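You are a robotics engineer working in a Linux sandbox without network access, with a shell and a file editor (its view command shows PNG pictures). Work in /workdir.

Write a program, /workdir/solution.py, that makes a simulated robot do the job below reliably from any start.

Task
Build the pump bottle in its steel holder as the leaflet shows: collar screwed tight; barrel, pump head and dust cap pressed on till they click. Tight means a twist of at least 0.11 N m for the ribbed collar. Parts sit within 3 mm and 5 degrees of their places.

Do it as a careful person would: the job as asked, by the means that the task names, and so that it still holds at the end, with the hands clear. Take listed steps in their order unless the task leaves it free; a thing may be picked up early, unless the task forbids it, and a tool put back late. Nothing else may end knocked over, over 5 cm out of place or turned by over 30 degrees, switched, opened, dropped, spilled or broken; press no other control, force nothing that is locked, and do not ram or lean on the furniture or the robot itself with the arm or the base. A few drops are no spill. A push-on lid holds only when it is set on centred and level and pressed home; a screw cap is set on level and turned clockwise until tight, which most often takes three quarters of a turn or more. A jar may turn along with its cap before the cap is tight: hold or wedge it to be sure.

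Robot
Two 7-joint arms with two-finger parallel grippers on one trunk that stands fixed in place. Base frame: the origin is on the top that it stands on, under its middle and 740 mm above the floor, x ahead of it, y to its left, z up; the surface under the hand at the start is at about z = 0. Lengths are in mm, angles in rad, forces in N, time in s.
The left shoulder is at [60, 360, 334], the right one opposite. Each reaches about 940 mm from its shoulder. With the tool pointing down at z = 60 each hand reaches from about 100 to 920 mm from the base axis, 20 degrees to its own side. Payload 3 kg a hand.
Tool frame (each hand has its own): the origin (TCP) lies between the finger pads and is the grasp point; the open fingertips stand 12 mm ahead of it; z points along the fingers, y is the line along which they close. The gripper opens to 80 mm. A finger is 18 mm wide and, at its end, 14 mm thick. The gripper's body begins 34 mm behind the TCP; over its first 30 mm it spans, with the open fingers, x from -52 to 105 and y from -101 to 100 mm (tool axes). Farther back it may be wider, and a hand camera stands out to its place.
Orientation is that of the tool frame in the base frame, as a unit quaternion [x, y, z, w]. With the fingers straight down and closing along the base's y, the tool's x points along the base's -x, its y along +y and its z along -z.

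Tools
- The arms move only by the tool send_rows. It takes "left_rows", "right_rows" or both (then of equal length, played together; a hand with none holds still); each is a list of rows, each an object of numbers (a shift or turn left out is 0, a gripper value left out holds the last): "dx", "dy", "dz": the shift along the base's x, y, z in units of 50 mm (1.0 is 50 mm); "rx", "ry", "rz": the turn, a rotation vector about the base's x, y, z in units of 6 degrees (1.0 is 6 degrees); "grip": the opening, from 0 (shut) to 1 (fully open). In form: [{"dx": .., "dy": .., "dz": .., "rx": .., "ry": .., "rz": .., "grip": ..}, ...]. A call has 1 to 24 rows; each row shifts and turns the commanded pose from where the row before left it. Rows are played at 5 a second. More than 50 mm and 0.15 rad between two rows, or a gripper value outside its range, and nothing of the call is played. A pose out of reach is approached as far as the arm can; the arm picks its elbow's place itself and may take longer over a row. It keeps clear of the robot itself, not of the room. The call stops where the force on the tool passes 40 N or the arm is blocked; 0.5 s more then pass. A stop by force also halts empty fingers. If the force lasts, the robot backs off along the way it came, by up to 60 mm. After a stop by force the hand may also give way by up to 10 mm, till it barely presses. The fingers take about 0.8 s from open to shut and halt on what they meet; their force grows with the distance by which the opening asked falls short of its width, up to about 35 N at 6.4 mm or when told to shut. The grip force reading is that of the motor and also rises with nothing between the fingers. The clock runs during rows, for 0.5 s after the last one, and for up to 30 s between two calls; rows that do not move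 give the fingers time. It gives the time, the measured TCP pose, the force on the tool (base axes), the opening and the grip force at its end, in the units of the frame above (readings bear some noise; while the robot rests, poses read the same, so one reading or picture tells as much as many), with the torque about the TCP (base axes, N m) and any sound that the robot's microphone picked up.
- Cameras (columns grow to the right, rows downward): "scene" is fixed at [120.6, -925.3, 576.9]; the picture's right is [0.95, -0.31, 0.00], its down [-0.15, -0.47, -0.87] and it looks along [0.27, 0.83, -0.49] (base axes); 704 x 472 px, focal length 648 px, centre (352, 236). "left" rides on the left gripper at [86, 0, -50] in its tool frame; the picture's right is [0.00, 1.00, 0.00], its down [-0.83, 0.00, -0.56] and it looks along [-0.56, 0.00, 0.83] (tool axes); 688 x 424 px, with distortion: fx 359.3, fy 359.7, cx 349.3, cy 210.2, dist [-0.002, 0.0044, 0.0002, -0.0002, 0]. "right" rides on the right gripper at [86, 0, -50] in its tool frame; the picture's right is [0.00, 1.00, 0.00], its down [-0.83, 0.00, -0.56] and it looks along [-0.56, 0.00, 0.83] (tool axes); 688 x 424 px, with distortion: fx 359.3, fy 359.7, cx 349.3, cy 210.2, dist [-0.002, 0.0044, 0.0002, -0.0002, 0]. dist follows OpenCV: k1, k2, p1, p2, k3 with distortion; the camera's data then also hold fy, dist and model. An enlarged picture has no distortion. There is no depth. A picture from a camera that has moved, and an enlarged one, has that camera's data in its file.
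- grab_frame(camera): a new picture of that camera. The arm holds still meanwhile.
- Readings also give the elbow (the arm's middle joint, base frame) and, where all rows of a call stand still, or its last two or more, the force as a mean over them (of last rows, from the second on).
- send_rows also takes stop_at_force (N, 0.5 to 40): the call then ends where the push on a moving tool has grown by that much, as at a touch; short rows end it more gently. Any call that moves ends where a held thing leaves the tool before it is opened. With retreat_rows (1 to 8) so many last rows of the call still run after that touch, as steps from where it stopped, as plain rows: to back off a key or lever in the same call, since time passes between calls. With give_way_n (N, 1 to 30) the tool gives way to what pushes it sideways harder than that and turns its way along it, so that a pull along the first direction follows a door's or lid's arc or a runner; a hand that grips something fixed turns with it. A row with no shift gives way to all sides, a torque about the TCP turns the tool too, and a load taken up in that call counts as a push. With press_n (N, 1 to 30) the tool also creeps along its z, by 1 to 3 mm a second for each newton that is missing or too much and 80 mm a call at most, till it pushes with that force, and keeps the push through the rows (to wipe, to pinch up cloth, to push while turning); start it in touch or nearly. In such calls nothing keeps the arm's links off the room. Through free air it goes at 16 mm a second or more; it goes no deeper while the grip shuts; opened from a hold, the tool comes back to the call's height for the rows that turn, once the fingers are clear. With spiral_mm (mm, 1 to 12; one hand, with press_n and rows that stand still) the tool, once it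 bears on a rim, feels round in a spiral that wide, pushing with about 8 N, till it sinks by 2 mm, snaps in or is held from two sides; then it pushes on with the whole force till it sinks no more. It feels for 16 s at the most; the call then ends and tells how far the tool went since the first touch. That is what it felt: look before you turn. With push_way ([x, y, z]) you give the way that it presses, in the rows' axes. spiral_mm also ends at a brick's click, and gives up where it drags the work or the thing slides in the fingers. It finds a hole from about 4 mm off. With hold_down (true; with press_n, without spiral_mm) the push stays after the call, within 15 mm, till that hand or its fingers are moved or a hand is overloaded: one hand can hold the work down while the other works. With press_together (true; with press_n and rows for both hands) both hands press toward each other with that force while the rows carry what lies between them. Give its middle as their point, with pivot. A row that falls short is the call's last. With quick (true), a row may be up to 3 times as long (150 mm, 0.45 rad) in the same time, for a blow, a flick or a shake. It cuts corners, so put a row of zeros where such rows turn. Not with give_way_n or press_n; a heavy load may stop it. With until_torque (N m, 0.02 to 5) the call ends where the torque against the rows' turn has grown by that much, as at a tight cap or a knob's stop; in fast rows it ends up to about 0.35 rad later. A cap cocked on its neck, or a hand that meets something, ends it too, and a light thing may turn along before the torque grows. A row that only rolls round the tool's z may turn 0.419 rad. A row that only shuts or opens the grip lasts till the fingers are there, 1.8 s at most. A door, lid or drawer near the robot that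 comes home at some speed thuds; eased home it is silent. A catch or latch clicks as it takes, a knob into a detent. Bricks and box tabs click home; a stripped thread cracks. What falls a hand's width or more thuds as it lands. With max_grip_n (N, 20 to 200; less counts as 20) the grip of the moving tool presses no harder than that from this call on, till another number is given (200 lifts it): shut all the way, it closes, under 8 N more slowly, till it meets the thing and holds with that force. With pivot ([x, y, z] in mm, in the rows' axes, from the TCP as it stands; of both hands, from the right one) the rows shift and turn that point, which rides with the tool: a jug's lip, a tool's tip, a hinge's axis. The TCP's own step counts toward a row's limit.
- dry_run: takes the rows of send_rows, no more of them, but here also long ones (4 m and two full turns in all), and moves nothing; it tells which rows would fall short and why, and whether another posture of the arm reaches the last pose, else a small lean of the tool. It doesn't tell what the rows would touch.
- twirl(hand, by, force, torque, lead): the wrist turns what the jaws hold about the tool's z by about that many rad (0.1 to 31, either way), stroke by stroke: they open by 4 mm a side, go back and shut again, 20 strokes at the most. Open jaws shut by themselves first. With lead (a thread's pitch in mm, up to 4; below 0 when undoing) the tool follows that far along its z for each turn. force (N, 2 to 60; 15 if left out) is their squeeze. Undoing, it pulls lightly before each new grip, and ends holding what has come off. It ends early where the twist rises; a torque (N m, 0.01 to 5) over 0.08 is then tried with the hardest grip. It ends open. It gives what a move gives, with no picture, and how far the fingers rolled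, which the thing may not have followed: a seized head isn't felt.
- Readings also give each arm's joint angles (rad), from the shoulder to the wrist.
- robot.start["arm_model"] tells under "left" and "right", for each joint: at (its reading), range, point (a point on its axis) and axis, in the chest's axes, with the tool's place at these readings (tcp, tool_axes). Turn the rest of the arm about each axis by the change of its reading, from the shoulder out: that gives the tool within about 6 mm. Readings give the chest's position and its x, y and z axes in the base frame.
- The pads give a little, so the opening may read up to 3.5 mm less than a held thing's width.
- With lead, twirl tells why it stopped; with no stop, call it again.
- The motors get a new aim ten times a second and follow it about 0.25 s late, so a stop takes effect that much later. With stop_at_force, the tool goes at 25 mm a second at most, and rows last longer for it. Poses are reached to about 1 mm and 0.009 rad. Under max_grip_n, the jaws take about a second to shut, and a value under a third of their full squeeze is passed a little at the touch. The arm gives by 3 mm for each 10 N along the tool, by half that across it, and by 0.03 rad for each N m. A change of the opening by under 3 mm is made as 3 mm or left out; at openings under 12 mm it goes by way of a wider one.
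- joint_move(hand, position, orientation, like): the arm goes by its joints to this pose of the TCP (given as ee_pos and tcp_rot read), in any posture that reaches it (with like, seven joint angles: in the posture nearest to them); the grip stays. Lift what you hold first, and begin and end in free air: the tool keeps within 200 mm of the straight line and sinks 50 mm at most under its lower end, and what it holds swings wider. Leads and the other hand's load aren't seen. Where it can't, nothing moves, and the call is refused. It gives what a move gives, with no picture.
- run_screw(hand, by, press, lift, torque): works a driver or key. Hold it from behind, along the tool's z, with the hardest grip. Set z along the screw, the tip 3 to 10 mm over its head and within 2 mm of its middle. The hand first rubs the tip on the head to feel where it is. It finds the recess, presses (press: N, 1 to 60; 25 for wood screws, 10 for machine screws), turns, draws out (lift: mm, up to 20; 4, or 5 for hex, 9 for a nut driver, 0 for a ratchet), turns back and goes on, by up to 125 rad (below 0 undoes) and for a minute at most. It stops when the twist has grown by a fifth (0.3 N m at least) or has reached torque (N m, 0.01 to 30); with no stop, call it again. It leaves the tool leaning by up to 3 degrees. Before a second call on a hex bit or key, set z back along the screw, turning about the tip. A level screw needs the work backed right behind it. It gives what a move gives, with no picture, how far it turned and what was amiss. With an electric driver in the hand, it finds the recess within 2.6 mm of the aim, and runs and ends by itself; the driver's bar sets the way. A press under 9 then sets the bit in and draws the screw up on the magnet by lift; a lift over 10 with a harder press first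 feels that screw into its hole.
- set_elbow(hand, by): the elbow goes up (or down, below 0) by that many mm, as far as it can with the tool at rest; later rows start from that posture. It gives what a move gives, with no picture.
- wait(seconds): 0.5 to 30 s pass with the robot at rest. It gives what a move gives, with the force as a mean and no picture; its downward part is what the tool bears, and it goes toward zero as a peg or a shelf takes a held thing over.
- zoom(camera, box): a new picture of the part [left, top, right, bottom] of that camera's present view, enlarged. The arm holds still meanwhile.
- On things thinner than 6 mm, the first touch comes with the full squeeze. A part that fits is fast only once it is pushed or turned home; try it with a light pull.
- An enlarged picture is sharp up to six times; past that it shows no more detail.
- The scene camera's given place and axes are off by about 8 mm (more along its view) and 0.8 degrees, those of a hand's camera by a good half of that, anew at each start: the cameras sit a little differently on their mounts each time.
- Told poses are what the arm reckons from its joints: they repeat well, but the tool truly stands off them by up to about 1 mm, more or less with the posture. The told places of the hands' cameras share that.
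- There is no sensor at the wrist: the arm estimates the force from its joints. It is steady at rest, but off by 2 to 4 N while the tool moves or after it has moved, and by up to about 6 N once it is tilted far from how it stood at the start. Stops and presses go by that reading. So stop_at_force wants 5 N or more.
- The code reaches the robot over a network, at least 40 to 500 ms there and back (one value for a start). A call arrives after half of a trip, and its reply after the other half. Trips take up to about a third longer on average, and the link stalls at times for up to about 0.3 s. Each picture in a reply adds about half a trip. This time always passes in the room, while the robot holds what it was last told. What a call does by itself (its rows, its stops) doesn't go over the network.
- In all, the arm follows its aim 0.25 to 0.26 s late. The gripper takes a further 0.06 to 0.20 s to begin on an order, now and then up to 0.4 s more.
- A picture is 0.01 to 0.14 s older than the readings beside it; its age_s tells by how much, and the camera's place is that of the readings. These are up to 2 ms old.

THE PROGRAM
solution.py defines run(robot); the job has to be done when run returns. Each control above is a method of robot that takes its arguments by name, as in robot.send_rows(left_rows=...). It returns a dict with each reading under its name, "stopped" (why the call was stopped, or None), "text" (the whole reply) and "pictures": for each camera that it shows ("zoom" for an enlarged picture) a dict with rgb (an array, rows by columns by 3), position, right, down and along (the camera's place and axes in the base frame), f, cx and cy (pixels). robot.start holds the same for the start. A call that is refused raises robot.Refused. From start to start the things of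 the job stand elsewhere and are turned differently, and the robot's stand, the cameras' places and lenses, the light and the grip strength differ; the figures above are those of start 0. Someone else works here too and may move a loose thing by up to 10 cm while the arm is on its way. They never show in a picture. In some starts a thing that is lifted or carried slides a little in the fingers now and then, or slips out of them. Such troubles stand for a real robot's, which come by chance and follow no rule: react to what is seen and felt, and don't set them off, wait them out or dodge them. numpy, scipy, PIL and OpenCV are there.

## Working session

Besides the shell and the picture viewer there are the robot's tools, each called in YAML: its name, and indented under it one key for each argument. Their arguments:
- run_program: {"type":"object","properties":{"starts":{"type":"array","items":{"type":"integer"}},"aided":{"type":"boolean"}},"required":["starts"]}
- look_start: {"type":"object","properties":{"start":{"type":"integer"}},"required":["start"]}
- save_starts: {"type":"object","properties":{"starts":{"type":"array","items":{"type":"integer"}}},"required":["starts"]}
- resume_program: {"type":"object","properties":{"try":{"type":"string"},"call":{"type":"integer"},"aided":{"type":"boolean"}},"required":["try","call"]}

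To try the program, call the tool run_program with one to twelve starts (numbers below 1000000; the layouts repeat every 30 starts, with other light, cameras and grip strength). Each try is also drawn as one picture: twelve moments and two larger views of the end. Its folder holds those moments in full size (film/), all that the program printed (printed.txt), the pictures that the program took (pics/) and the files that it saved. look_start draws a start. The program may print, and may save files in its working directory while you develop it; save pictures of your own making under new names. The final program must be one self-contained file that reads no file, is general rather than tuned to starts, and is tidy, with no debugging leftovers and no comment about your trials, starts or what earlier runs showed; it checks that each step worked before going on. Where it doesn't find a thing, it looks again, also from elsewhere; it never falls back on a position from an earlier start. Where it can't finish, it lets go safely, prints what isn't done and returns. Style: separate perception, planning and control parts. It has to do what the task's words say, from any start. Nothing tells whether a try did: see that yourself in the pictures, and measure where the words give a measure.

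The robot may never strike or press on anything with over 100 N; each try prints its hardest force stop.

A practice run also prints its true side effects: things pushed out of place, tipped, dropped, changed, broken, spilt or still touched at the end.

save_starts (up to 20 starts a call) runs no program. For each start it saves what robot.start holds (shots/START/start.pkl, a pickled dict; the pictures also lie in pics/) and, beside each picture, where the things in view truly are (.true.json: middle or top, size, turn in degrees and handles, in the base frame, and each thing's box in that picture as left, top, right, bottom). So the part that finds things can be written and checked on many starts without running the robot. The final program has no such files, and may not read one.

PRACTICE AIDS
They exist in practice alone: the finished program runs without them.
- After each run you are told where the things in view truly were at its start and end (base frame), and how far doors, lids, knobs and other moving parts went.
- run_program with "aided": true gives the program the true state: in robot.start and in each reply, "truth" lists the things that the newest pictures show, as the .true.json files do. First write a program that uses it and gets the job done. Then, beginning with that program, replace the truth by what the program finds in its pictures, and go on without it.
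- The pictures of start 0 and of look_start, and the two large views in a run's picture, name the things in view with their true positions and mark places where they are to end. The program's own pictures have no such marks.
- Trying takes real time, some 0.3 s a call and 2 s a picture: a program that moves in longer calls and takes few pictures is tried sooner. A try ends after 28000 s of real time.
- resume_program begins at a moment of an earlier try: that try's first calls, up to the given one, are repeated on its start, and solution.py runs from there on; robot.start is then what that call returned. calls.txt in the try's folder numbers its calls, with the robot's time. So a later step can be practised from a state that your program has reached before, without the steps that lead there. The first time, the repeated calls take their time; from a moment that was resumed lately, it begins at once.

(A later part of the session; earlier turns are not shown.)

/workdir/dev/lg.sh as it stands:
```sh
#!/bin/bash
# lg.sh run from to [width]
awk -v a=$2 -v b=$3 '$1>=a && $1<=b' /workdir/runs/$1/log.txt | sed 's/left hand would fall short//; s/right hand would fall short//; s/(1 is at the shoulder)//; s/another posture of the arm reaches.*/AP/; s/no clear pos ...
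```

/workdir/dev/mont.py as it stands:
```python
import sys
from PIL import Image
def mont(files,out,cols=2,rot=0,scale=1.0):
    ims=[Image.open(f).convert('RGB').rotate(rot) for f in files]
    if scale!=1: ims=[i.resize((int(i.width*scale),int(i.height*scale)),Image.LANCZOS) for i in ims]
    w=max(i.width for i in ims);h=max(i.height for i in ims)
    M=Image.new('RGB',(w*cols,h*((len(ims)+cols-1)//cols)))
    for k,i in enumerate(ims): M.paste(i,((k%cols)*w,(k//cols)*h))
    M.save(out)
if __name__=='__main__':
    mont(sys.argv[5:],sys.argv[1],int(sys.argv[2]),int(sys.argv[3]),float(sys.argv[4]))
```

run_program:
  starts: [23,24,26,28,29,10,11,46]
  aided: true

```text
start 23: the program ran to its end; ended at 875 s after 624 calls; force stops 0; side effects: none; picture: runs/043_start23/film.png
truly, at the start (base frame, mm): steel bottle holder middle [230.0, -200.0, 18.0], turned -146.0 degrees; bottle foot middle [261.0, -93.0, 24.0], turned 81.0 degrees; piston middle [392.0, 72.0, 16.0], turned 66.0 degrees; pump middle [227.0, -321.0, 32.0], turned -64.0 degrees; frosted barrel middle [435.0, -44.0, 29.0], turned -12.0 degrees; ribbed collar middle [341.0, -367.0, 21.0], turned -10.0 degrees; pump head middle [410.0, -123.0, 22.0], turned 16.0 degrees; dust cap middle [446.0, -341.0, 27.0], turned -99.0 degrees; pump bottle leaflet middle [582.0, -199.0, 133.0], turned -90.0 degrees; pump kit board middle [337.0, -170.0, 12.0], turned -90.0 degrees
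truly, at the end (base frame, mm): steel bottle holder middle [231.0, -201.0, 18.0], turned -147.0 degrees; bottle foot middle [231.0, -202.0, 34.0], turned -6.0 degrees; piston middle [231.0, -202.0, 50.0], turned -17.0 degrees; pump middle [231.0, -202.0, 130.0], turned -152.0 degrees; frosted barrel middle [231.0, -202.0, 82.0], turned 37.0 degrees; ribbed collar middle [231.0, -202.0, 127.0], turned 82.0 degrees; pump head middle [232.0, -204.0, 149.0], turned 18.0 degrees; dust cap middle [231.0, -202.0, 151.0], turned -99.0 degrees
Setback: the barrel is not where it was looked for.
The bottle is built.
end call 621 clock 875.2 real 1080 think 201 rss 349

start 24: the program ran to its end; ended at 896 s after 574 calls; force stops 0; side effects: none; picture: runs/043_start24/film.png
truly, at the start (base frame, mm): steel bottle holder middle [283.0, -122.0, 18.0], turned -108.0 degrees; bottle foot middle [360.0, 21.0, 24.0], turned 155.0 degrees; piston middle [498.0, 52.0, 16.0], turned -175.0 degrees; pump middle [296.0, -218.0, 32.0], turned 77.0 degrees; frosted barrel middle [447.0, -65.0, 29.0], turned 179.0 degrees; ribbed collar middle [310.0, -322.0, 21.0], turned -17.0 degrees; pump head middle [411.0, -190.0, 22.0], turned -126.0 degrees; dust cap middle [445.0, -301.0, 27.0], turned 47.0 degrees; pump bottle leaflet middle [629.0, -120.0, 133.0], turned -90.0 degrees; pump kit board middle [387.0, -120.0, 12.0], turned -90.0 degrees
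truly, at the end (base frame, mm): steel bottle holder middle [284.0, -125.0, 18.0], turned -109.0 degrees; bottle foot middle [285.0, -126.0, 34.0], turned 64.0 degrees; piston middle [285.0, -125.0, 50.0], turned 94.0 degrees; frosted barrel middle [285.0, -126.0, 82.0], turned -164.0 degrees; ribbed collar middle [285.0, -126.0, 127.0], turned 74.0 degrees; pump head middle [283.0, -125.0, 149.0], turned -124.0 degrees; dust cap middle [285.0, -126.0, 151.0], turned 46.0 degrees
Setback: the collar has moved.
Setback: the head is not seen in its place.
The bottle is built.
end call 574 clock 896.1 real 1065 think 180 rss 350

start 26: the program ran to its end; ended at 694 s after 483 calls; force stops 0; side effects: none; picture: runs/043_start26/film.png
truly, at the start (base frame, mm): steel bottle holder middle [267.0, -105.0, 18.0], turned -6.0 degrees; bottle foot middle [197.0, 3.0, 24.0], turned 166.0 degrees; piston middle [162.0, -156.0, 16.0], turned 65.0 degrees; pump middle [195.0, -252.0, 32.0], turned -57.0 degrees; frosted barrel middle [345.0, 19.0, 29.0], turned -165.0 degrees; ribbed collar middle [279.0, -196.0, 21.0], turned 147.0 degrees; pump head middle [398.0, -251.0, 22.0], turned -28.0 degrees; dust cap middle [180.0, -319.0, 27.0], turned -167.0 degrees; pump bottle leaflet middle [531.0, -161.0, 133.0], turned -90.0 degrees; pump kit board middle [284.0, -121.0, 12.0], turned -90.0 degrees
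truly, at the end (base frame, mm): steel bottle holder middle [268.0, -107.0, 18.0], turned -6.0 degrees; bottle foot middle [268.0, -108.0, 34.0], turned 81.0 degrees; piston middle [269.0, -108.0, 50.0], turned -19.0 degrees; pump middle [268.0, -108.0, 130.0], turned -144.0 degrees; frosted barrel middle [268.0, -108.0, 82.0], turned 0.0 degrees; ribbed collar middle [268.0, -108.0, 127.0], turned -118.0 degrees; pump head middle [267.0, -109.0, 150.0], turned -35.0 degrees; dust cap middle [268.0, -108.0, 151.0], turned -126.0 degrees
The bottle is built.
end call 483 clock 694.2 real 937 think 159 rss 361

start 28: the program ran to its end; ended at 692 s after 457 calls; force stops 0; side effects: none; picture: runs/043_start28/film.png
truly, at the start (base frame, mm): steel bottle holder middle [327.0, -135.0, 18.0], turned -123.0 degrees; bottle foot middle [316.0, -20.0, 24.0], turned 29.0 degrees; piston middle [439.0, 112.0, 16.0], turned 119.0 degrees; pump middle [375.0, 39.0, 32.0], turned -89.0 degrees; frosted barrel middle [457.0, 5.0, 29.0], turned -100.0 degrees; ribbed collar middle [312.0, -296.0, 21.0], turned 173.0 degrees; pump head middle [493.0, -173.0, 22.0], turned 89.0 degrees; dust cap middle [391.0, -291.0, 27.0], turned -146.0 degrees; pump bottle leaflet middle [629.0, -120.0, 133.0], turned -90.0 degrees; pump kit board middle [387.0, -120.0, 12.0], turned -90.0 degrees
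truly, at the end (base frame, mm): steel bottle holder middle [332.0, -137.0, 18.0], turned -137.0 degrees; bottle foot middle [332.0, -137.0, 34.0], turned -56.0 degrees; piston middle [332.0, -137.0, 50.0], turned 35.0 degrees; pump middle [332.0, -137.0, 130.0], turned -174.0 degrees; frosted barrel middle [332.0, -137.0, 82.0], turned 4.0 degrees; ribbed collar middle [332.0, -137.0, 127.0], turned -91.0 degrees; pump head middle [334.0, -137.0, 150.0], turned 89.0 degrees; dust cap middle [332.0, -137.0, 151.0], turned -146.0 degrees
The bottle is built.
end call 457 clock 692.3 real 954 think 152 rss 357

start 29: the program ran to its end; ended at 974 s after 687 calls; force stops 0; side effects: none; picture: runs/043_start29/film.png
truly, at the start (base frame, mm): steel bottle holder middle [291.0, -207.0, 18.0], turned 103.0 degrees; bottle foot middle [328.0, -111.0, 24.0], turned -91.0 degrees; piston middle [265.0, 26.0, 16.0], turned 109.0 degrees; pump middle [284.0, -375.0, 32.0], turned -143.0 degrees; frosted barrel middle [486.0, -194.0, 29.0], turned -27.0 degrees; ribbed collar middle [355.0, -291.0, 21.0], turned 96.0 degrees; pump head middle [417.0, -97.0, 22.0], turned 126.0 degrees; dust cap middle [481.0, -413.0, 27.0], turned -8.0 degrees; pump bottle leaflet middle [630.0, -153.0, 133.0], turned -90.0 degrees; pump kit board middle [383.0, -209.0, 12.0], turned -91.0 degrees
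truly, at the end (base frame, mm): steel bottle holder middle [292.0, -209.0, 18.0], turned 103.0 degrees; bottle foot middle [292.0, -210.0, 34.0], turned -179.0 degrees; piston middle [292.0, -209.0, 50.0], turned 22.0 degrees; pump middle [292.0, -210.0, 130.0], turned 130.0 degrees; frosted barrel middle [292.0, -210.0, 82.0], turned -174.0 degrees; ribbed collar middle [292.0, -210.0, 127.0], turned -173.0 degrees; pump head middle [293.0, -209.0, 149.0], turned 126.0 degrees; dust cap middle [292.0, -210.0, 151.0], turned -7.0 degrees
Setback: the left arm finds no way round.
Setback: the foot has moved.
Setback: the right hand finds no way.
Setback: the left arm finds no way round.
The bottle is built.
end call 679 clock 974.4 real 1124 think 235 rss 356

start 10: the program ran to its end; ended at 740 s after 538 calls; force stops 0; side effects: none; picture: runs/043_start10/film.png
truly, at the start (base frame, mm): steel bottle holder middle [267.0, -81.0, 18.0], turned -175.0 degrees; bottle foot middle [207.0, 67.0, 24.0], turned -31.0 degrees; piston middle [174.0, -72.0, 16.0], turned 93.0 degrees; pump middle [216.0, -266.0, 32.0], turned -23.0 degrees; frosted barrel middle [383.0, -3.0, 29.0], turned 7.0 degrees; ribbed collar middle [278.0, -294.0, 21.0], turned 77.0 degrees; pump head middle [371.0, -218.0, 22.0], turned -64.0 degrees; dust cap middle [250.0, -197.0, 27.0], turned -178.0 degrees; pump bottle leaflet middle [529.0, -120.0, 133.0], turned -90.0 degrees; pump kit board middle [287.0, -120.0, 12.0], turned -90.0 degrees
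truly, at the end (base frame, mm): steel bottle holder middle [269.0, -83.0, 18.0], turned -176.0 degrees; bottle foot middle [269.0, -84.0, 34.0], turned -122.0 degrees; piston middle [268.0, -84.0, 50.0], turned 6.0 degrees; pump middle [269.0, -84.0, 130.0], turned -113.0 degrees; frosted barrel middle [269.0, -84.0, 82.0], turned 83.0 degrees; ribbed collar middle [269.0, -84.0, 127.0], turned 166.0 degrees; pump head middle [268.0, -85.0, 149.0], turned -67.0 degrees; dust cap middle [269.0, -84.0, 151.0], turned -178.0 degrees
The bottle is built.
end call 538 clock 739.6 real 989 think 180 rss 359

start 11: the program ran to its end; ended at 761 s after 546 calls; force stops 0; side effects: none; picture: runs/043_start11/film.png
truly, at the start (base frame, mm): steel bottle holder middle [283.0, -242.0, 18.0], turned -164.0 degrees; bottle foot middle [324.0, -49.0, 24.0], turned -91.0 degrees; piston middle [204.0, -140.0, 16.0], turned 166.0 degrees; pump middle [327.0, -118.0, 32.0], turned -89.0 degrees; frosted barrel middle [403.0, -203.0, 29.0], turned -10.0 degrees; ribbed collar middle [243.0, -423.0, 21.0], turned -55.0 degrees; pump head middle [447.0, -251.0, 22.0], turned -83.0 degrees; dust cap middle [415.0, -417.0, 27.0], turned -37.0 degrees; pump bottle leaflet middle [579.0, -220.0, 133.0], turned -90.0 degrees; pump kit board middle [337.0, -220.0, 12.0], turned -90.0 degrees
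truly, at the end (base frame, mm): steel bottle holder middle [283.0, -245.0, 18.0], turned -164.0 degrees; bottle foot middle [283.0, -245.0, 34.0], turned -179.0 degrees; piston middle [282.0, -245.0, 50.0], turned 78.0 degrees; pump middle [283.0, -245.0, 130.0], turned -177.0 degrees; frosted barrel middle [283.0, -245.0, 82.0], turned 15.0 degrees; ribbed collar middle [283.0, -245.0, 127.0], turned 57.0 degrees; pump head middle [281.0, -245.0, 149.0], turned -79.0 degrees; dust cap middle [283.0, -245.0, 151.0], turned -38.0 degrees
The bottle is built.
end call 546 clock 761.0 real 950 think 182 rss 342

start 46: the program ran to its end; ended at 747 s after 585 calls; force stops 0; side effects: none; picture: runs/043_start46/film.png
truly, at the start (base frame, mm): steel bottle holder middle [180.0, -223.0, 18.0], turned 170.0 degrees; bottle foot middle [275.0, -169.0, 24.0], turned -65.0 degrees; piston middle [157.0, -60.0, 16.0], turned -42.0 degrees; pump middle [222.0, -144.0, 32.0], turned -74.0 degrees; frosted barrel middle [341.0, -132.0, 29.0], turned 176.0 degrees; ribbed collar middle [264.0, -241.0, 21.0], turned -104.0 degrees; pump head middle [402.0, -15.0, 22.0], turned -55.0 degrees; dust cap middle [356.0, -269.0, 27.0], turned -52.0 degrees; pump bottle leaflet middle [534.0, -53.0, 133.0], turned -89.0 degrees; pump kit board middle [287.0, -70.0, 12.0], turned -90.0 degrees
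truly, at the end (base frame, mm): steel bottle holder middle [180.0, -224.0, 18.0], turned 170.0 degrees; bottle foot middle [181.0, -224.0, 34.0], turned -157.0 degrees; piston middle [181.0, -225.0, 50.0], turned -103.0 degrees; pump middle [181.0, -225.0, 130.0], turned -148.0 degrees; frosted barrel middle [181.0, -224.0, 82.0], turned -103.0 degrees; ribbed collar middle [181.0, -224.0, 127.0], turned 15.0 degrees; pump head middle [180.0, -223.0, 150.0], turned -145.0 degrees; dust cap middle [181.0, -224.0, 151.0], turned -82.0 degrees
Setback: the pump is not where it was looked for.
The bottle is built.
end call 585 clock 747.5 real 1072 think 171 rss 345
```

```bash
cd /workdir && for s in 28 23 24 26 10 11; do echo == $s; grep 'yaws\|^--\|twist\|gap after' runs/043_start$s/out.txt | sed 's/ clock.*//; s/   */ /g; s/\.0//g' | cut -c1-45 | tr '\n' ';' | sed 's/.*-- collar/-- collar/' | cut -c1-520; echo; done; grep 'yaws\|^--\|gap\|stroke' runs/043_start28/out.txt | cut -c1-100
```

```text
== 28
-- collar call 232; yaws 248 [-137, 90, 174, 331, -135]; yaws 260 [-137, 90, 174, 331, -136]; yaws 276 [-137, 87, -11, 331, -136]; yaws 277 [-137, 86, -103, 331, -136]; yaws 278 [-137, 86, -103, 332, -136]; yaws 287 [-137, 84, 66, 332, -136]; yaws 288 [-137, 74, -22, 332, -136]; yaws 289 [-137, 73, -22, 332, -136]; yaws 298 [-137, 4, -91, 332, -136]; yaws 299 [-137, 4, -92, 332, -136]; yaws 334 [-137, 3, -92, 332, -136]; 334 twist [0.26 0.36] [ 1.5 -2. -0.7] [-1.8 ; yaws 335 [-137, 4, -92, 332, -136];-- head call 3

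== 23
-- collar call 307; yaws 336 [-146, 124, -11, 230, -200]; 337 gap after spiral -0.299880679138127 [ 0.; yaws 338 [-146, 125, -11, 230, -200]; yaws 351 [-146, 124, -11, 230, -200]; yaws 352 [-146, 122, 156, 230, -201]; yaws 353 [-146, 121, 68, 230, -201]; yaws 363 [-146, 117, -121, 230, -201]; yaws 364 [-146, 107, 152, 230, -201]; yaws 365 [-146, 107, 151, 230, -201]; yaws 373 [-146, 106, 151, 230, -201]; yaws 374 [-147, 37, 82, 231, -201]; yaws 409 [-147, 36, 81, 231, -201]; 409 twist [0.31 0.23] [1. 0.4 0.8] [ 0.3

== 24
-- collar call 272; yaws 288 [-108, -72, -15, 283, -122]; yaws 299 [-108, -73, -15, 283, -122]; yaws 301 [-108, -73, -15, 284, -124]; 302 gap after spiral 0.20055502227771171 [ 0; yaws 316 [-108, -76, 156, 284, -124]; yaws 317 [-108, -77, 61, 284, -124]; yaws 326 [-108, -76, 61, 284, -124]; yaws 327 [-108, -79, -129, 284, -125]; yaws 328 [-109, -95, 143, 284, -125]; yaws 330 [-109, -94, 143, 284, -125]; yaws 337 [-109, -94, 144, 284, -125]; yaws 338 [-109, -163, 74, 284, -125]; yaws 373 [-109, -164, 74, 284, -125];

== 26
-- collar call 230; yaws 268 [-6, 85, 148, 267, -106]; yaws 281 [-6, 85, 148, 268, -106]; yaws 282 [-6, 82, -41, 268, -106]; yaws 283 [-6, 81, -128, 268, -107]; yaws 284 [-6, 81, -128, 268, -106]; yaws 285 [-6, 82, -128, 268, -106]; yaws 292 [-6, 82, -128, 268, -107]; yaws 293 [-6, 79, 41, 268, -107]; yaws 294 [-6, 70, -47, 268, -107]; yaws 303 [-6, 70, -48, 268, -107]; yaws 304 [-6, 0, -117, 268, -107]; yaws 305 [-6, 0, -118, 268, -107]; yaws 327 [-6, -1, -118, 268, -107]; yaws 334 [-6, 0, -118, 268, -107]; yaws 3

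== 10
-- collar call 253; yaws 280 [-175, 173, 77, 268, -82]; yaws 295 [-175, 170, -110, 268, -82]; yaws 296 [-175, 168, 157, 268, -82]; yaws 306 [-175, 162, -38, 268, -82]; yaws 307 [-176, 97, -126, 268, -83]; yaws 308 [-176, 96, -126, 268, -83]; yaws 317 [-176, 83, 166, 269, -83]; 351 twist [0.25 0.2 ] [ 0.7 1.5 -0.5] [-5.6 ; yaws 352 [-176, 82, 165, 269, -83]; 352 twist [0.44 0.48] [ 1.7 1.6 -0.7] [-6. -; yaws 353 [-176, 83, 166, 269, -83];-- head call 370;-- cap call 478; yaws 509 [-176, 83, 167, 269, -83]; yaws 523 

== 11
-- collar call 226; yaws 258 [-164, 104, -35, 283, -242]; yaws 259 [-164, 104, -34, 283, -242]; yaws 292 [-164, 103, -34, 282, -243]; yaws 306 [-164, 104, -34, 282, -243]; yaws 307 [-164, 100, 135, 283, -244]; yaws 308 [-164, 100, 48, 283, -244]; yaws 309 [-164, 100, 47, 283, -244]; yaws 318 [-164, 97, -139, 283, -244]; yaws 319 [-164, 85, 128, 283, -244]; yaws 329 [-164, 16, 58, 283, -244]; yaws 330 [-164, 15, 58, 283, -244]; yaws 331 [-164, 16, 58, 283, -244]; yaws 362 [-164, 15, 58, 283, -244]; 362 twist [0.2 0.

   yaws 1 [-123.0, -100.0, 173.0, 327.0, -135.0]
-- foot call 38 clock 71.7 real 124
   yaws 54 [-123.0, 178.0, 173.0, 327.0, -135.0]
    70 gap 6.100723605502015 [0.09 0.14 6.1 ]
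   yaws 71 [-137.0, 178.0, 173.0, 331.0, -135.0]
    72 gap after spiral -0.29951920735025794 [ 3.64  0.05 -0.3 ]
-- piston call 81 clock 141.4 real 207
    109 gap 0.19907898977470495 [-0.36 -0.82  0.2 ]
-- barrel call 117 clock 186.2 real 250
   yaws 137 [-137.0, 90.0, 173.0, 331.0, -135.0]
    172 gap 0.29999999999999716 [0.04 0.51 0.3 ]
    182 press gap 4.800000000000011
-- pump call 192 clock 293.4 real 367
    224 gap 0.30047075330716666 [ 0.63 -0.76  0.3 ]
-- collar call 232 clock 342.4 real 415
   yaws 248 [-137.0, 90.0, 174.0, 331.0, -135.0]
   yaws 260 [-137.0, 90.0, 174.0, 331.0, -136.0]
    261 gap 0.4020876324223792 [ 0.22 -0.04  0.4 ]
   yaws 276 [-137.0, 87.0, -11.0, 331.0, -136.0]
   yaws 277 [-137.0, 86.0, -103.0, 331.0, -136.0]
    277 stroke -280.1620293468786 [ 331.7 -139.2  134.1] [-1.8  0.8 26.4]
   yaws 278 [-137.0, 86.0, -103.0, 332.0, -136.0]
   yaws 287 [-137.0, 84.0, 66.0, 332.0, -136.0]
   yaws 288 [-137.0, 74.0, -22.0, 332.0, -136.0]
    288 stroke -279.657234809113 [ 332.4 -138.2  132.1] [ 0.9  0.2 27.1]
   yaws 289 [-137.0, 73.0, -22.0, 332.0, -136.0]
   yaws 298 [-137.0, 4.0, -91.0, 332.0, -136.0]
    298 stroke -70.18073584400838 [ 332.6 -138.4  132.5] [ 0.7  2.8 27.8]
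   yaws 299 [-137.0, 4.0, -92.0, 332.0, -136.0]
   yaws 334 [-137.0, 3.0, -92.0, 332.0, -136.0]
   yaws 335 [-137.0, 4.0, -92.0, 332.0, -136.0]
-- head call 353 clock 553.4 real 790
    382 gap -0.09968382256846553 [ 0.75 -0.78 -0.1 ]
    391 press gap 4.800000000000011
-- cap call 401 clock 615.2 real 870
   yaws 432 [-137.0, 4.0, -91.0, 332.0, -136.0]
    432 gap 0.10078871788522292 [-0.01 -0.5   0.1 ]
    441 press gap 1.0999999999999943
   yaws 443 [-137.0, 4.0, -91.0, 332.0, -137.0]
```

```bash
cd /workdir && for s in 23 24 46; do echo == $s; grep -B4 -A3 'Setback' runs/043_start$s/out.txt | grep -v yaws | cut -c1-230; done; echo == 29;  head -24 runs/043_start29/out.txt | grep -v yaws| cut -c1-250; grep -n REFUSED runs/043_start29/log.txt | cut -c1-220
```

```text
== 23
   !! 151 ['heard:thud']
   #12 152 examine barrel [431.99 -26.23  30.54] d [86.86 -9.65  1.54] l103.6 s0.08 x0.83 err [26.25 -7.82 -9.04]
Setback: the barrel is not where it was looked for.
   survey [-0.78 -2.21 -6.24] [ 0.55  0.5  -0.05] [0.01 0.06] hol [ 231 -201   18] l0 s0.42 foo [ 231 -201   33] l0 s0.47 pis [ 231 -201   50] l0 s0.48 col [ 341 -368   21] l3 s0.19 hea [ 411 -121   23] l2 s0.42 rin [ 273 -290   1
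   #13 185 examine piston [ 231.26 -201.05   42.9 ] d [ 0.27  0.03 -0.1 ] l0.0 s0.38 x1.00 err [ 0.26 -0.05  0.4 ]
-- barrel call 185 clock 254.0 real 309
== 24
The pump is in place.
-- collar call 230 clock 349.9 real 401
   #22 236 examine collar [ 310.24 -322.6     9.  ] d [-0.07 -0.15  0.4 ] l0.0 s0.45 x0.51 err [ 0.24 -0.6  -0.05]
   #23 241 still collar [ 306.65 -333.57    9.  ] d [ -3.59 -10.98   0.  ] l0.0 s0.05 x0.00 err [-102.35    5.43   -0.05]
Setback: the collar has moved.
   survey [-2.15  2.96 -2.04] [-0.45 -0.45 -0.47] [-0.   -0.02] hol [ 284 -126   18] l0 s0.47 foo [ 284 -126   34] l0 s0.46 pis [ 284 -126   50] l0 s0.48 bar [ 284 -126   82] l0 s0.27 pum [ 284 -126  130] l0 s0.40 col [ 409 -339  
   #24 272 examine pump [ 283.82 -125.64  107.17] d [0.01 0.01 0.17] l0.0 s0.41 x0.60 err [-0.18 -0.64  0.27]
-- collar call 272 clock 410.8 real 454
--
    438 gap -0.4989833538807886 [-0.41 -0.72 -0.5 ]
    448 press gap 5.300000000000011
    449 press 14 [ 0.15 -1.32 -3.9 ] [ 0.5 -1.4 11.4] snap
   #37 457 examine head [ 284.19 -126.33  138.71] d [-0.16 -0.65  0.38] l0.0 s0.54 x1.00 err [ 1.19 -1.33  0.71]
Setback: the head is not seen in its place.
   survey [-2.15  2.96 -2.04] [-0.45 -0.45 -0.47] [-0.   -0.02] hol [ 284 -126   18] l0 s0.47 foo [ 284 -126   34] l0 s0.46 pis [ 284 -126   50] l0 s0.48 bar [ 284 -126   82] l0 s0.27 pum [ 284 -126  130] l0 s0.41 col [ 284 -126  
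   #38 491 examine head [ 284.12 -126.35  138.92] d [-0.07 -0.02  0.58] l0.0 s0.53 x1.00 err [ 1.12 -1.35  0.92]
-- head call 491 clock 769.1 real 926
== 46
-- pump call 225 clock 275.2 real 374
   #17 231 examine pump [ 214.84 -156.7     3.62] d [ -7.32 -12.62  -4.12] l5.8 s0.04 x0.00 err [-55.5  -90.36  -5.4 ]
   #18 237 examine pump [ 213.59 -128.49   57.4 ] d [-11.42  10.1    5.03] l144.8 s0.04 x0.00 err [-57.79 -73.8    6.53]
   #19 243 examine pump [ 214.   -170.9    23.77] d [-16.92 -38.82 -15.32] l74.6 s0.04 x0.00 err [-57.29 -80.64  -2.11]
Setback: the pump is not where it was looked for.
   survey [  2.6    3.67 -14.78] [ 0.19 -0.39 -0.01] [ 0.04 -0.03] hol [ 180 -224   18] l0 s0.33 foo [ 180 -224   34] l0 s0.45 pis [ 180 -224   50] l0 s0.45 bar [ 180 -224   82] l0 s0.25 col [ 265 -241   21] l1 s0.18 hea [403 -14 
   #20 275 examine barrel [ 180.1  -224.06   37.04] d [-0.02 -0.28 -1.46] l0.0 s0.21 x0.49 err [ 0.1  -0.06  0.04]
-- pump call 275 clock 338.4 real 435
== 29
   survey [0. 0. 0.] [0. 0. 0.] [ 0.02 -0.03] 
Setback: the left arm finds no way round.
   survey [ 1.33  1.6  -0.64] [ 0.3   0.07 -0.28] [-0.01 -0.03] hol [ 291 -207   18] l0 s0.44 foo [ 328 -111   23] l0 s0.30 pis [265  26  15] l1 s0.45 col [ 356 -291   21] l3 s0.14 hea [416 -99  21] l0 s0.22 rin [ 316 -328   15] l1 s0.18 pum [ 284 -3
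-- foot call 38 clock 66.7 real 118
   #0 44 examine foot [ 327.94 -110.79    9.  ] d [-0.05  0.26  0.81] l0.0 s0.47 x0.86 err [-0.06  0.21 -0.35]
   #1 49 still foot [ 325.47 -114.82    9.  ] d [-2.47 -4.03  0.  ] l0.0 s0.02 x0.00 err [-40.53  68.18  -0.35]
Setback: the foot has moved.
   survey [ 1.33  1.6  -0.64] [ 0.3   0.07 -0.28] [-0.01 -0.03] hol [ 291 -207   18] l0 s0.44 foo [ 366 -183   25] l2 s0.37 pis [266  26  17] l8 s0.48 col [ 358 -291   28] l21 s0.16 hea [416 -99  23] l0 s0.23 rin [ 359 -294   21] l31 s0.23 pum [ 284 
-- foot call 78 clock 105.1 real 169
   #2 84 examine foot [ 366.27 -183.33    9.  ] d [-0.51  0.38 -1.76] l0.0 s0.48 x1.00 err [ 0.27 -0.33 -0.35]
   #3 89 still foot [ 366.5  -183.08    9.  ] d [0.23 0.25 0.  ] l0.0 s0.48 x0.00 err [ 0.5  -0.08 -0.35]
   #4 99 still holder [ 291.53 -207.5     9.  ] d [ 0.18 -0.23  0.  ] l0.0 s0.44 x0.00 err [ 0.53 -0.5   0.  ]
   #5 100 load foot [ 291.44 -207.65   80.09] d [-0.1   0.56 -0.61] l0.9 s0.44 x0.41 err [-0.34  0.33 -0.26]
    106 gap 0.1032534404226908 [ 0.14 -0.63  0.1 ]
   #6 115 examine foot [ 292.02 -207.92   19.  ] d [ 0.67 -0.65 -0.  ] l0.0 s0.46 x0.99 err [ 0.02  0.08 -0.35]
The foot is in place.
-- piston call 115 clock 160.7 real 212
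   #7 121 examine piston [265.48  26.09   9.  ] d [ 0.33 -1.01 -0.94] l0.0 s0.46 x1.00 err [0.48 0.09 0.5 ]
   #8 126 still piston [265.58  25.97   9.  ] d [ 0.1  -0.12  0.  ] l0.0 s0.46 x0.00 err [ 0.58 -0.03  0.5 ]
   #9 136 still foot [ 291.95 -208.09   19.  ] d [-0.06 -0.17  0.  ] l0.0 s0.46 x0.00 err [-0.05 -0.09 -0.35]
6:5 0 0 REFUSED left [ 330. -420.  480.] [1.   0.84 0.43 0.6  0.   1.79 0.82] joint_move was refused: it found no way there; nothing moved
7:5 0 0 REFUSED left [ 216. -290.  471.] [1.16 0.62 0.12 0.82 0.29 1.89 1.15] joint_move was refused: it found no way there; nothing moved
9:6 0 0 REFUSED left [ 330. -420.  480.] [1.   0.84 0.43 0.6  0.   1.79 0.82] joint_move was refused: it found no way there; nothing moved
10:6 0 0 REFUSED left [ 221. -268.  454.] [1.25 0.62 0.05 0.82 0.11 1.98 1.12] joint_move was refused: it found no way there; nothing moved
262:257 0 0 REFUSED left [ 330. -420.  480.] [1.   0.84 0.43 0.6  0.   1.79 0.82] joint_move was refused: it found no way there; nothing moved
263:257 0 0 REFUSED left [ 216. -290.  471.] [1.16 0.62 0.12 0.82 0.3  1.89 1.14] joint_move was refused: it found no way there; nothing moved
265:258 0 0 REFUSED left [ 330. -420.  480.] [1.   0.84 0.43 0.6  0.   1.79 0.82] joint_move was refused: it found no way there; nothing moved
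267:259 0 0 REFUSED left [ 330. -420.  480.] [1.   0.84 0.43 0.6  0.   1.79 0.82] joint_move was refused: it found no way there; nothing moved
```

```bash
cd /workdir && dev/lg.sh 043_start23 126 152 200 | grep -v dry_run; echo; dev/lg.sh 043_start29 1 5 200; sed -n '24,60p' runs/043_start29/out.txt | grep -v yaws | grep -B3 -A3 Setback | cut -c1-330; ls runs/043_start29/pics | head -8
```

```text
126   sr left 13 [445.3 -40. 125.3] -150.0 0.1 0.1 [-0.4, -0.1, -1.6] 46.2 q0.7,0.3,0.1,2.2,-0.1,0.6,-1.8
127   zoom left 0 [445.3 -40. 125.3] -150.0 0.1 0.1 [-0.4, -0.1, -1.6] 46.2
128   sr left 1 [445.4 -39.8 125.3] -149.7 0.1 0.3 [-0.4, 0.1, -1.6] 54.1 q0.7,0.3,0.1,2.2,-0.1,0.6,-1.8
130   sr left 20 [451.3 -49.2 123.6] -3.7 0.1 -0.5 [-0.2, -0.9, 0.1] 54.1 q1.1,0.4,-0.3,2.2,0.2,0.6,0.6
131   sr left 3 [450.8 -49.2 82.7] -4.2 -0.1 0.1 [0.6, 0.5, -0.3] 54.1 q1.1,0.5,-0.3,2.2,0.2,0.5,0.6
132   zoom left 0 [450.8 -49.2 82.7] -4.2 -0.1 0.1 [0.6, 0.5, -0.3] 54.1
133   sr left 1 [450.4 -50. 78.4] -4.4 -0.1 0.1 [0.3, 0.2, -0.6] 54.1 q1.1,0.5,-0.3,2.1,0.2,0.5,0.6
134   sr left 2 [449.6 -49.2 74.7] -4.4 0.0 0.1 [0.9, -0.4, -0.1] 54.1 q1.1,0.5,-0.3,2.2,0.2,0.5,0.6
135   sr left 2 [450.9 -49.1 71.4] -4.4 -0.1 0.1 [0.8, -0.5, -1.1] 54.1 q1.1,0.5,-0.3,2.1,0.2,0.5,0.6
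136   sr left 11 {'F': 8.0} [450.9 -49.2 27.5] -4.4 -0.1 0.1 [0.5, 1.3, -0.1] 54.1 q1.1,0.6,-0.2,2.1,0.3,0.4,0.5
137   sr left 1 [450.8 -49.1 27.3] -4.4 -0.1 0.1 [0.5, 1.3, -0.1] 39.4 q1.1,0.6,-0.2,2.1,0.3,0.4,0.5
138   sr left 2 [450.7 -49.2 56.8] -4.4 -0.1 0.1 [0.0, 0.2, -1.7] 39.4 q1.1,0.5,-0.3,2.1,0.3,0.5,0.5
140   sr left 2 [450.9 -48.7 97.5] -4.4 -0.1 0.1 [-0.5, -0.4, -1.0] 39.4 q1.1,0.4,-0.3,2.2,0.2,0.6,0.6
141   sr left 3 [404.9 -22.1 96.9] -4.4 -0.1 0.1 [-0.3, -0.8, -1.0] 39.4 q1.2,0.3,-0.3,2.3,0.2,0.5,0.6
142   sr left 2 [405.3 -20.7 78.2] -4.4 -0.1 0.1 [-0.2, -1.1, -0.4] 39.4 q1.1,0.4,-0.3,2.3,0.2,0.4,0.6
143   sr left 9 {'F': 9.0} [405.8 -22.1 38.1] -4.4 -0.1 0.1 [0.2, 0.6, -1.0] 39.4 q1.1,0.5,-0.2,2.3,0.3,0.4,0.5
144   sr left 7 {'F': 7.0} [406.2 -21.9 26.7] -4.4 0.2 -0.0 [1.9, -0.6, 3.1] 39.4 q1.1,0.5,-0.2,2.3,0.3,0.4,0.5
145   sr left 1 [406.2 -21.8 26.6] -4.4 0.2 0.1 [0.5, -0.2, -0.6] 52.4 q1.1,0.5,-0.2,2.3,0.3,0.4,0.5
146   sr left 3 [405.4 -21.4 81.6] -4.5 -0.2 -0.1 [-0.2, -0.2, -2.8] 52.4 q1.1,0.4,-0.3,2.3,0.2,0.4,0.6
148   sr left 3 [377.3 -18.7 123.4] -4.2 0.1 -0.0 [0.0, 0.4, -0.7] 52.4 q1.2,0.2,-0.3,2.4,0.1,0.5,0.7
149   zoom left 0 [377.3 -18.7 123.4] -4.2 0.1 -0.0 [0.0, 0.4, -0.7] 52.4
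151   sr left 13 [391.4 -9. 123.7] -94.2 0.2 -0.0 [0.6, -1.6, -0.7] 52.4 q0.9,0.2,-0.1,2.4,0.0,0.5,-0.8 ['heard:thud']
152   zoom left 0 [391.4 -9. 123.7] -94.2 0.2 -0.0 [0.6, -1.6, -0.7] 52.4

1   joint_move right 0 [ 307.9 -675.3 377. ] -41.9 0.3 0.0 [-1.5, 1.5, 1.6] 80.0 q-0.9,-0.5,-0.0,2.4,-0.0,1.2,-0.2
2   joint_move right 0 [ 72.3 -800.5 400.2] -83.5 -0.2 -0.0 [-0.5, 0.6, 0.6] 80.0 q-1.5,-0.4,-0.0,2.3,-0.0,1.2,-0.1
3   joint_move right 0 [-215. -753.6 419.8] -125.0 0.2 0.2 [-0.2, -0.1, 0.6] 80.0 q-2.2,-0.3,0.0,2.1,0.0,1.3,-0.0
4   joint_move left 0 [ 329.4 -169.7 479.6] -0.2 24.7 0.2 [0.6, -0.5, -0.5] 80.0 q0.9,0.3,0.1,1.3,0.3,1.8,1.0
5   grab_frame left 0 [ 329.4 -169.7 479.6] -0.2 24.7 0.2 [0.6, -0.5, -0.5] 80.0
5   REFUSED left [ 330. -420. 480.] [1. 0.84 0.43 0.6 0. 1.79 0.82] joint_move was refused: it found no way there; nothing moved
5   REFUSED left [ 216. -290. 471.] [1.16 0.62 0.12 0.82 0.29 1.89 1.15] joint_move was refused: it found no way there; nothing moved
   #12 165 examine barrel [ 442.77 -184.23   28.22] d [-0.44 -2.91 -1.63] l89.7 s0.19 x0.93 err [ 0.76  0.48 -0.56]
   #13 170 still barrel [ 442.87 -184.86   28.22] d [ 0.11 -0.63  0.  ] l89.7 s0.21 x0.00 err [ 0.87 -0.14 -0.56]
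   #14 191 examine barrel [ 387.12 -186.75   28.38] d [ 0.12 -0.01 -0.62] l89.8 s0.22 x1.00 err [ 0.23  0.33 -0.5 ]
Setback: the right hand finds no way.
   survey [ 1.33  1.6  -0.64] [ 0.3   0.07 -0.28] [-0.01 -0.03] hol [ 293 -208   18] l0 s0.44 col [ 358 -291   28] l21 s0.16 hea [416 -99  23] l0 s0.23 rin [ 359 -294   21] l31 s0.23 pum [ 284 -375   32] l2 s0.35 cap [ 481 -413   27] l3 s0.21 foo [ 293 -208   34] l0 s0.46 pis [ 293 -208   50] l0 s0.50 bar [ 430 -200   29] l89 s0
Setback: the left arm finds no way round.
   survey [ 1.33  1.6  -0.64] [ 0.3   0.07 -0.28] [-0.01 -0.03] hol [ 293 -208   18] l0 s0.44 foo [ 293 -208   34] l0 s0.46 pis [ 293 -208   50] l0 s0.50 col [ 359 -293   25] l19 s0.15 hea [416 -99  23] l0 s0.33 rin [ 357 -294   21] l18 s0.23 pum [ 284 -375   33] l2 s0.36 bar [ 430 -199   28] l90 s0.20 cap [ 481 -413   28] l3 s0
   #15 285 examine piston [ 292.72 -208.09   43.18] d [0.1  0.21 0.18] l0.0 s0.43 x1.00 err [ 0.72 -0.09  0.68]
-- barrel call 285 clock 384.8 real 412
000_left.json
000_left.png
000_right.json
000_right.png
000_scene.json
000_scene.png
006_left.json
006_left.png
```

```bash
cd /workdir && ls runs/043_start23/pics | grep '^1[2-5].*png'; grep -v yaws runs/043_start23/out.txt | sed -n '/-- barrel/,/Setback/p' | head -8 | cut -c1-150; cd runs/043_start23/pics; python ../../../dev/mont.py /tmp/m.png 3 0 0.6 $(ls 1[2-5]*zoom.png | tail -5) ../../043_start29/pics/006_left.png; cd /workdir; dev/lg.sh 043_start29 191 225 170 | cut -c1-190 | grep -v '^[0-9]* *sr\|zoom' | head -30
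```

```text
121_zoom.png
122_zoom.png
139_zoom.png
142_zoom.png
145_zoom.png
149_zoom.png
155_zoom.png
-- barrel call 121 clock 155.6 real 213
   #10 127 examine barrel [390.56 -45.16  27.81] d [ 0.36 -0.96 -2.37] l90.0 s0.21 x0.93 err [ 0.45 -0.3  -1.17]
   #11 132 still barrel [391.59 -45.45  27.81] d [ 1.03 -0.29  0.  ] l90.0 s0.16 x0.00 err [ 1.48 -0.59 -1.17]
   !! 151 ['heard:thud']
   #12 152 examine barrel [431.99 -26.23  30.54] d [86.86 -9.65  1.54] l103.6 s0.08 x0.83 err [26.25 -7.82 -9.04]
Setback: the barrel is not where it was looked for.
-- barrel call 185 clock 254.0 real 309
   #14 191 examine barrel [318.17 -13.53  28.76] d [ 0.69  2.36 -2.27] l90.2 s0.25 x1.00 err [ 0.99  0.52 -0.4 ]
192   dry_run left 6 [ 434.1 -189.4 124.8] -107.4 0.1 -0.3 [0.6, -1.0, -0.4] 51.6
194   joint_move left 0 [521.3 110.6 402.8] -54.1 2.5 3.5 [0.2, -0.8, 0.2] 51.6 q0.4,-0.1,0.1,2.0,-0.1,1.3,-0.4
195   joint_move left 0 [430.2 359.3 419.8] 0.1 0.0 -0.1 [1.5, -0.6, 0.3] 51.6 q0.0,-0.6,-0.0,2.4,-0.0,1.3,0.0
196   dry_run right 20 [-213.8 -753.4 419.9] -124.9 0.2 0.2 [-0.3, 0.0, 0.9] 80.0
201   dry_run right 20 [ 277.9 -175.8 105.7] -64.8 -14.7 0.4 [-0.5, 0.5, 0.6] 80.0
205   dry_run right 6 [ 359.1 -176.1 140.6] -155.0 -14.8 -0.2 [-1.0, -0.3, 0.3] 80.0
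208   dry_run right 8 [ 394. -279.3 181. ] 144.8 -15.1 0.2 [-1.4, 0.9, 0.9] 80.0 [':row 5, 6, 7, 8 (row 5: joint 4 at its end ; short by 4.0 mm and 0.035 rad; AP
209   dry_run right 11 [ 394. -279.3 181. ] 144.8 -15.1 0.2 [-1.4, 0.9, 0.9] 80.0 [':row 10 (row 10: joint 4 at its end ; short by 41.0 mm and 0.0 rad; AP
210   joint_move right 0 [ 400.9 -270.4 224.6] 145.7 -12.8 -4.2 [0.4, -0.5, -0.1] 80.0 q-0.4,-0.4,0.6,2.7,0.5,1.0,-2.8
211   joint_move right 0 [ 393.6 -279.4 180.7] 145.1 -15.1 0.3 [-0.4, 0.5, 0.0] 80.0 q0.1,-0.2,0.0,2.8,0.3,0.8,-2.6
212   dry_run right 9 [ 393.6 -279.4 180.7] 145.1 -15.1 0.3 [-0.4, 0.5, 0.0] 80.0 [':row 6, 7, 8, 9 (row 6: joint 4 at its end ; short by 11.0 mm and 0.105 rad; AP
213   dry_run right 12 [ 393.6 -279.4 180.7] 145.1 -15.1 0.3 [-0.4, 0.5, 0.0] 80.0
216   dry_run right 5 [ 271.7 -237.7 107.1] 54.7 -15.0 -0.3 [-0.8, 1.1, 0.0] 80.0 [':row 4, 5 (row 4: joint 1, 6 at its end ; short by 24.0 mm and 0.052 rad; AP
217   dry_run right 7 [ 271.7 -237.7 107.1] 54.7 -15.0 -0.3 [-0.8, 1.1, 0.0] 80.0 [':row 5, 6, 7 (row 5: joint 1, 6 at its end ; short by 16.0 mm and 0.07 rad; AP
218   dry_run right 5 [ 271.7 -237.7 107.1] 54.7 -15.0 -0.3 [-0.8, 1.1, 0.0] 80.0 [':row 4, 5 (row 4: joint 1, 6, 7 at its end ; short by 28.0 mm and 0.105 rad; AP
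219   dry_run right 8 [ 271.7 -237.7 107.1] 54.7 -15.0 -0.3 [-0.8, 1.1, 0.0] 80.0 [':row 6, 7, 8 (row 6: joint 1, 6, 7 at its end ; short by 19.0 mm and 0.157 rad; AP
220   dry_run right 5 [ 271.7 -237.7 107.1] 54.7 -15.0 -0.3 [-0.8, 1.1, 0.0] 80.0 [':row 3, 4, 5 (row 3: joint 1, 6 at its end ; short by 36.0 mm and 0.122 rad; AP
221   dry_run right 8 [ 271.7 -237.7 107.1] 54.7 -15.0 -0.3 [-0.8, 1.1, 0.0] 80.0 [':row 5, 6, 7, 8 (row 5: joint 1, 6 at its end ; short by 27.0 mm and 0.209 rad; AP
222   dry_run right 7 [ 271.7 -237.7 107.1] 54.7 -15.0 -0.3 [-0.8, 1.1, 0.0] 80.0 [':row 5, 6, 7 (row 5: joint 6, 7 at its end ; short by 29.0 mm and 0.175 rad; AP
223   dry_run right 10 [ 271.7 -237.7 107.1] 54.7 -15.0 -0.3 [-0.8, 1.1, 0.0] 80.0 [':row 6, 7, 8, 9, 10 (row 6: joint 6, 7 at its end ; short by 5.0 mm and 0.052 rad; AP
224   dry_run right 5 [ 271.7 -237.7 107.1] 54.7 -15.0 -0.3 [-0.8, 1.1, 0.0] 80.0 [':row 4, 5 (row 4: joint 1, 6 at its end ; short by 23.0 mm and 0.087 rad; AP
225   dry_run right 8 [ 271.7 -237.7 107.1] 54.7 -15.0 -0.3 [-0.8, 1.1, 0.0] 80.0 [':row 6, 7, 8 (row 6: joint 1, 6 at its end ; short by 14.0 mm and 0.14 rad; AP
```

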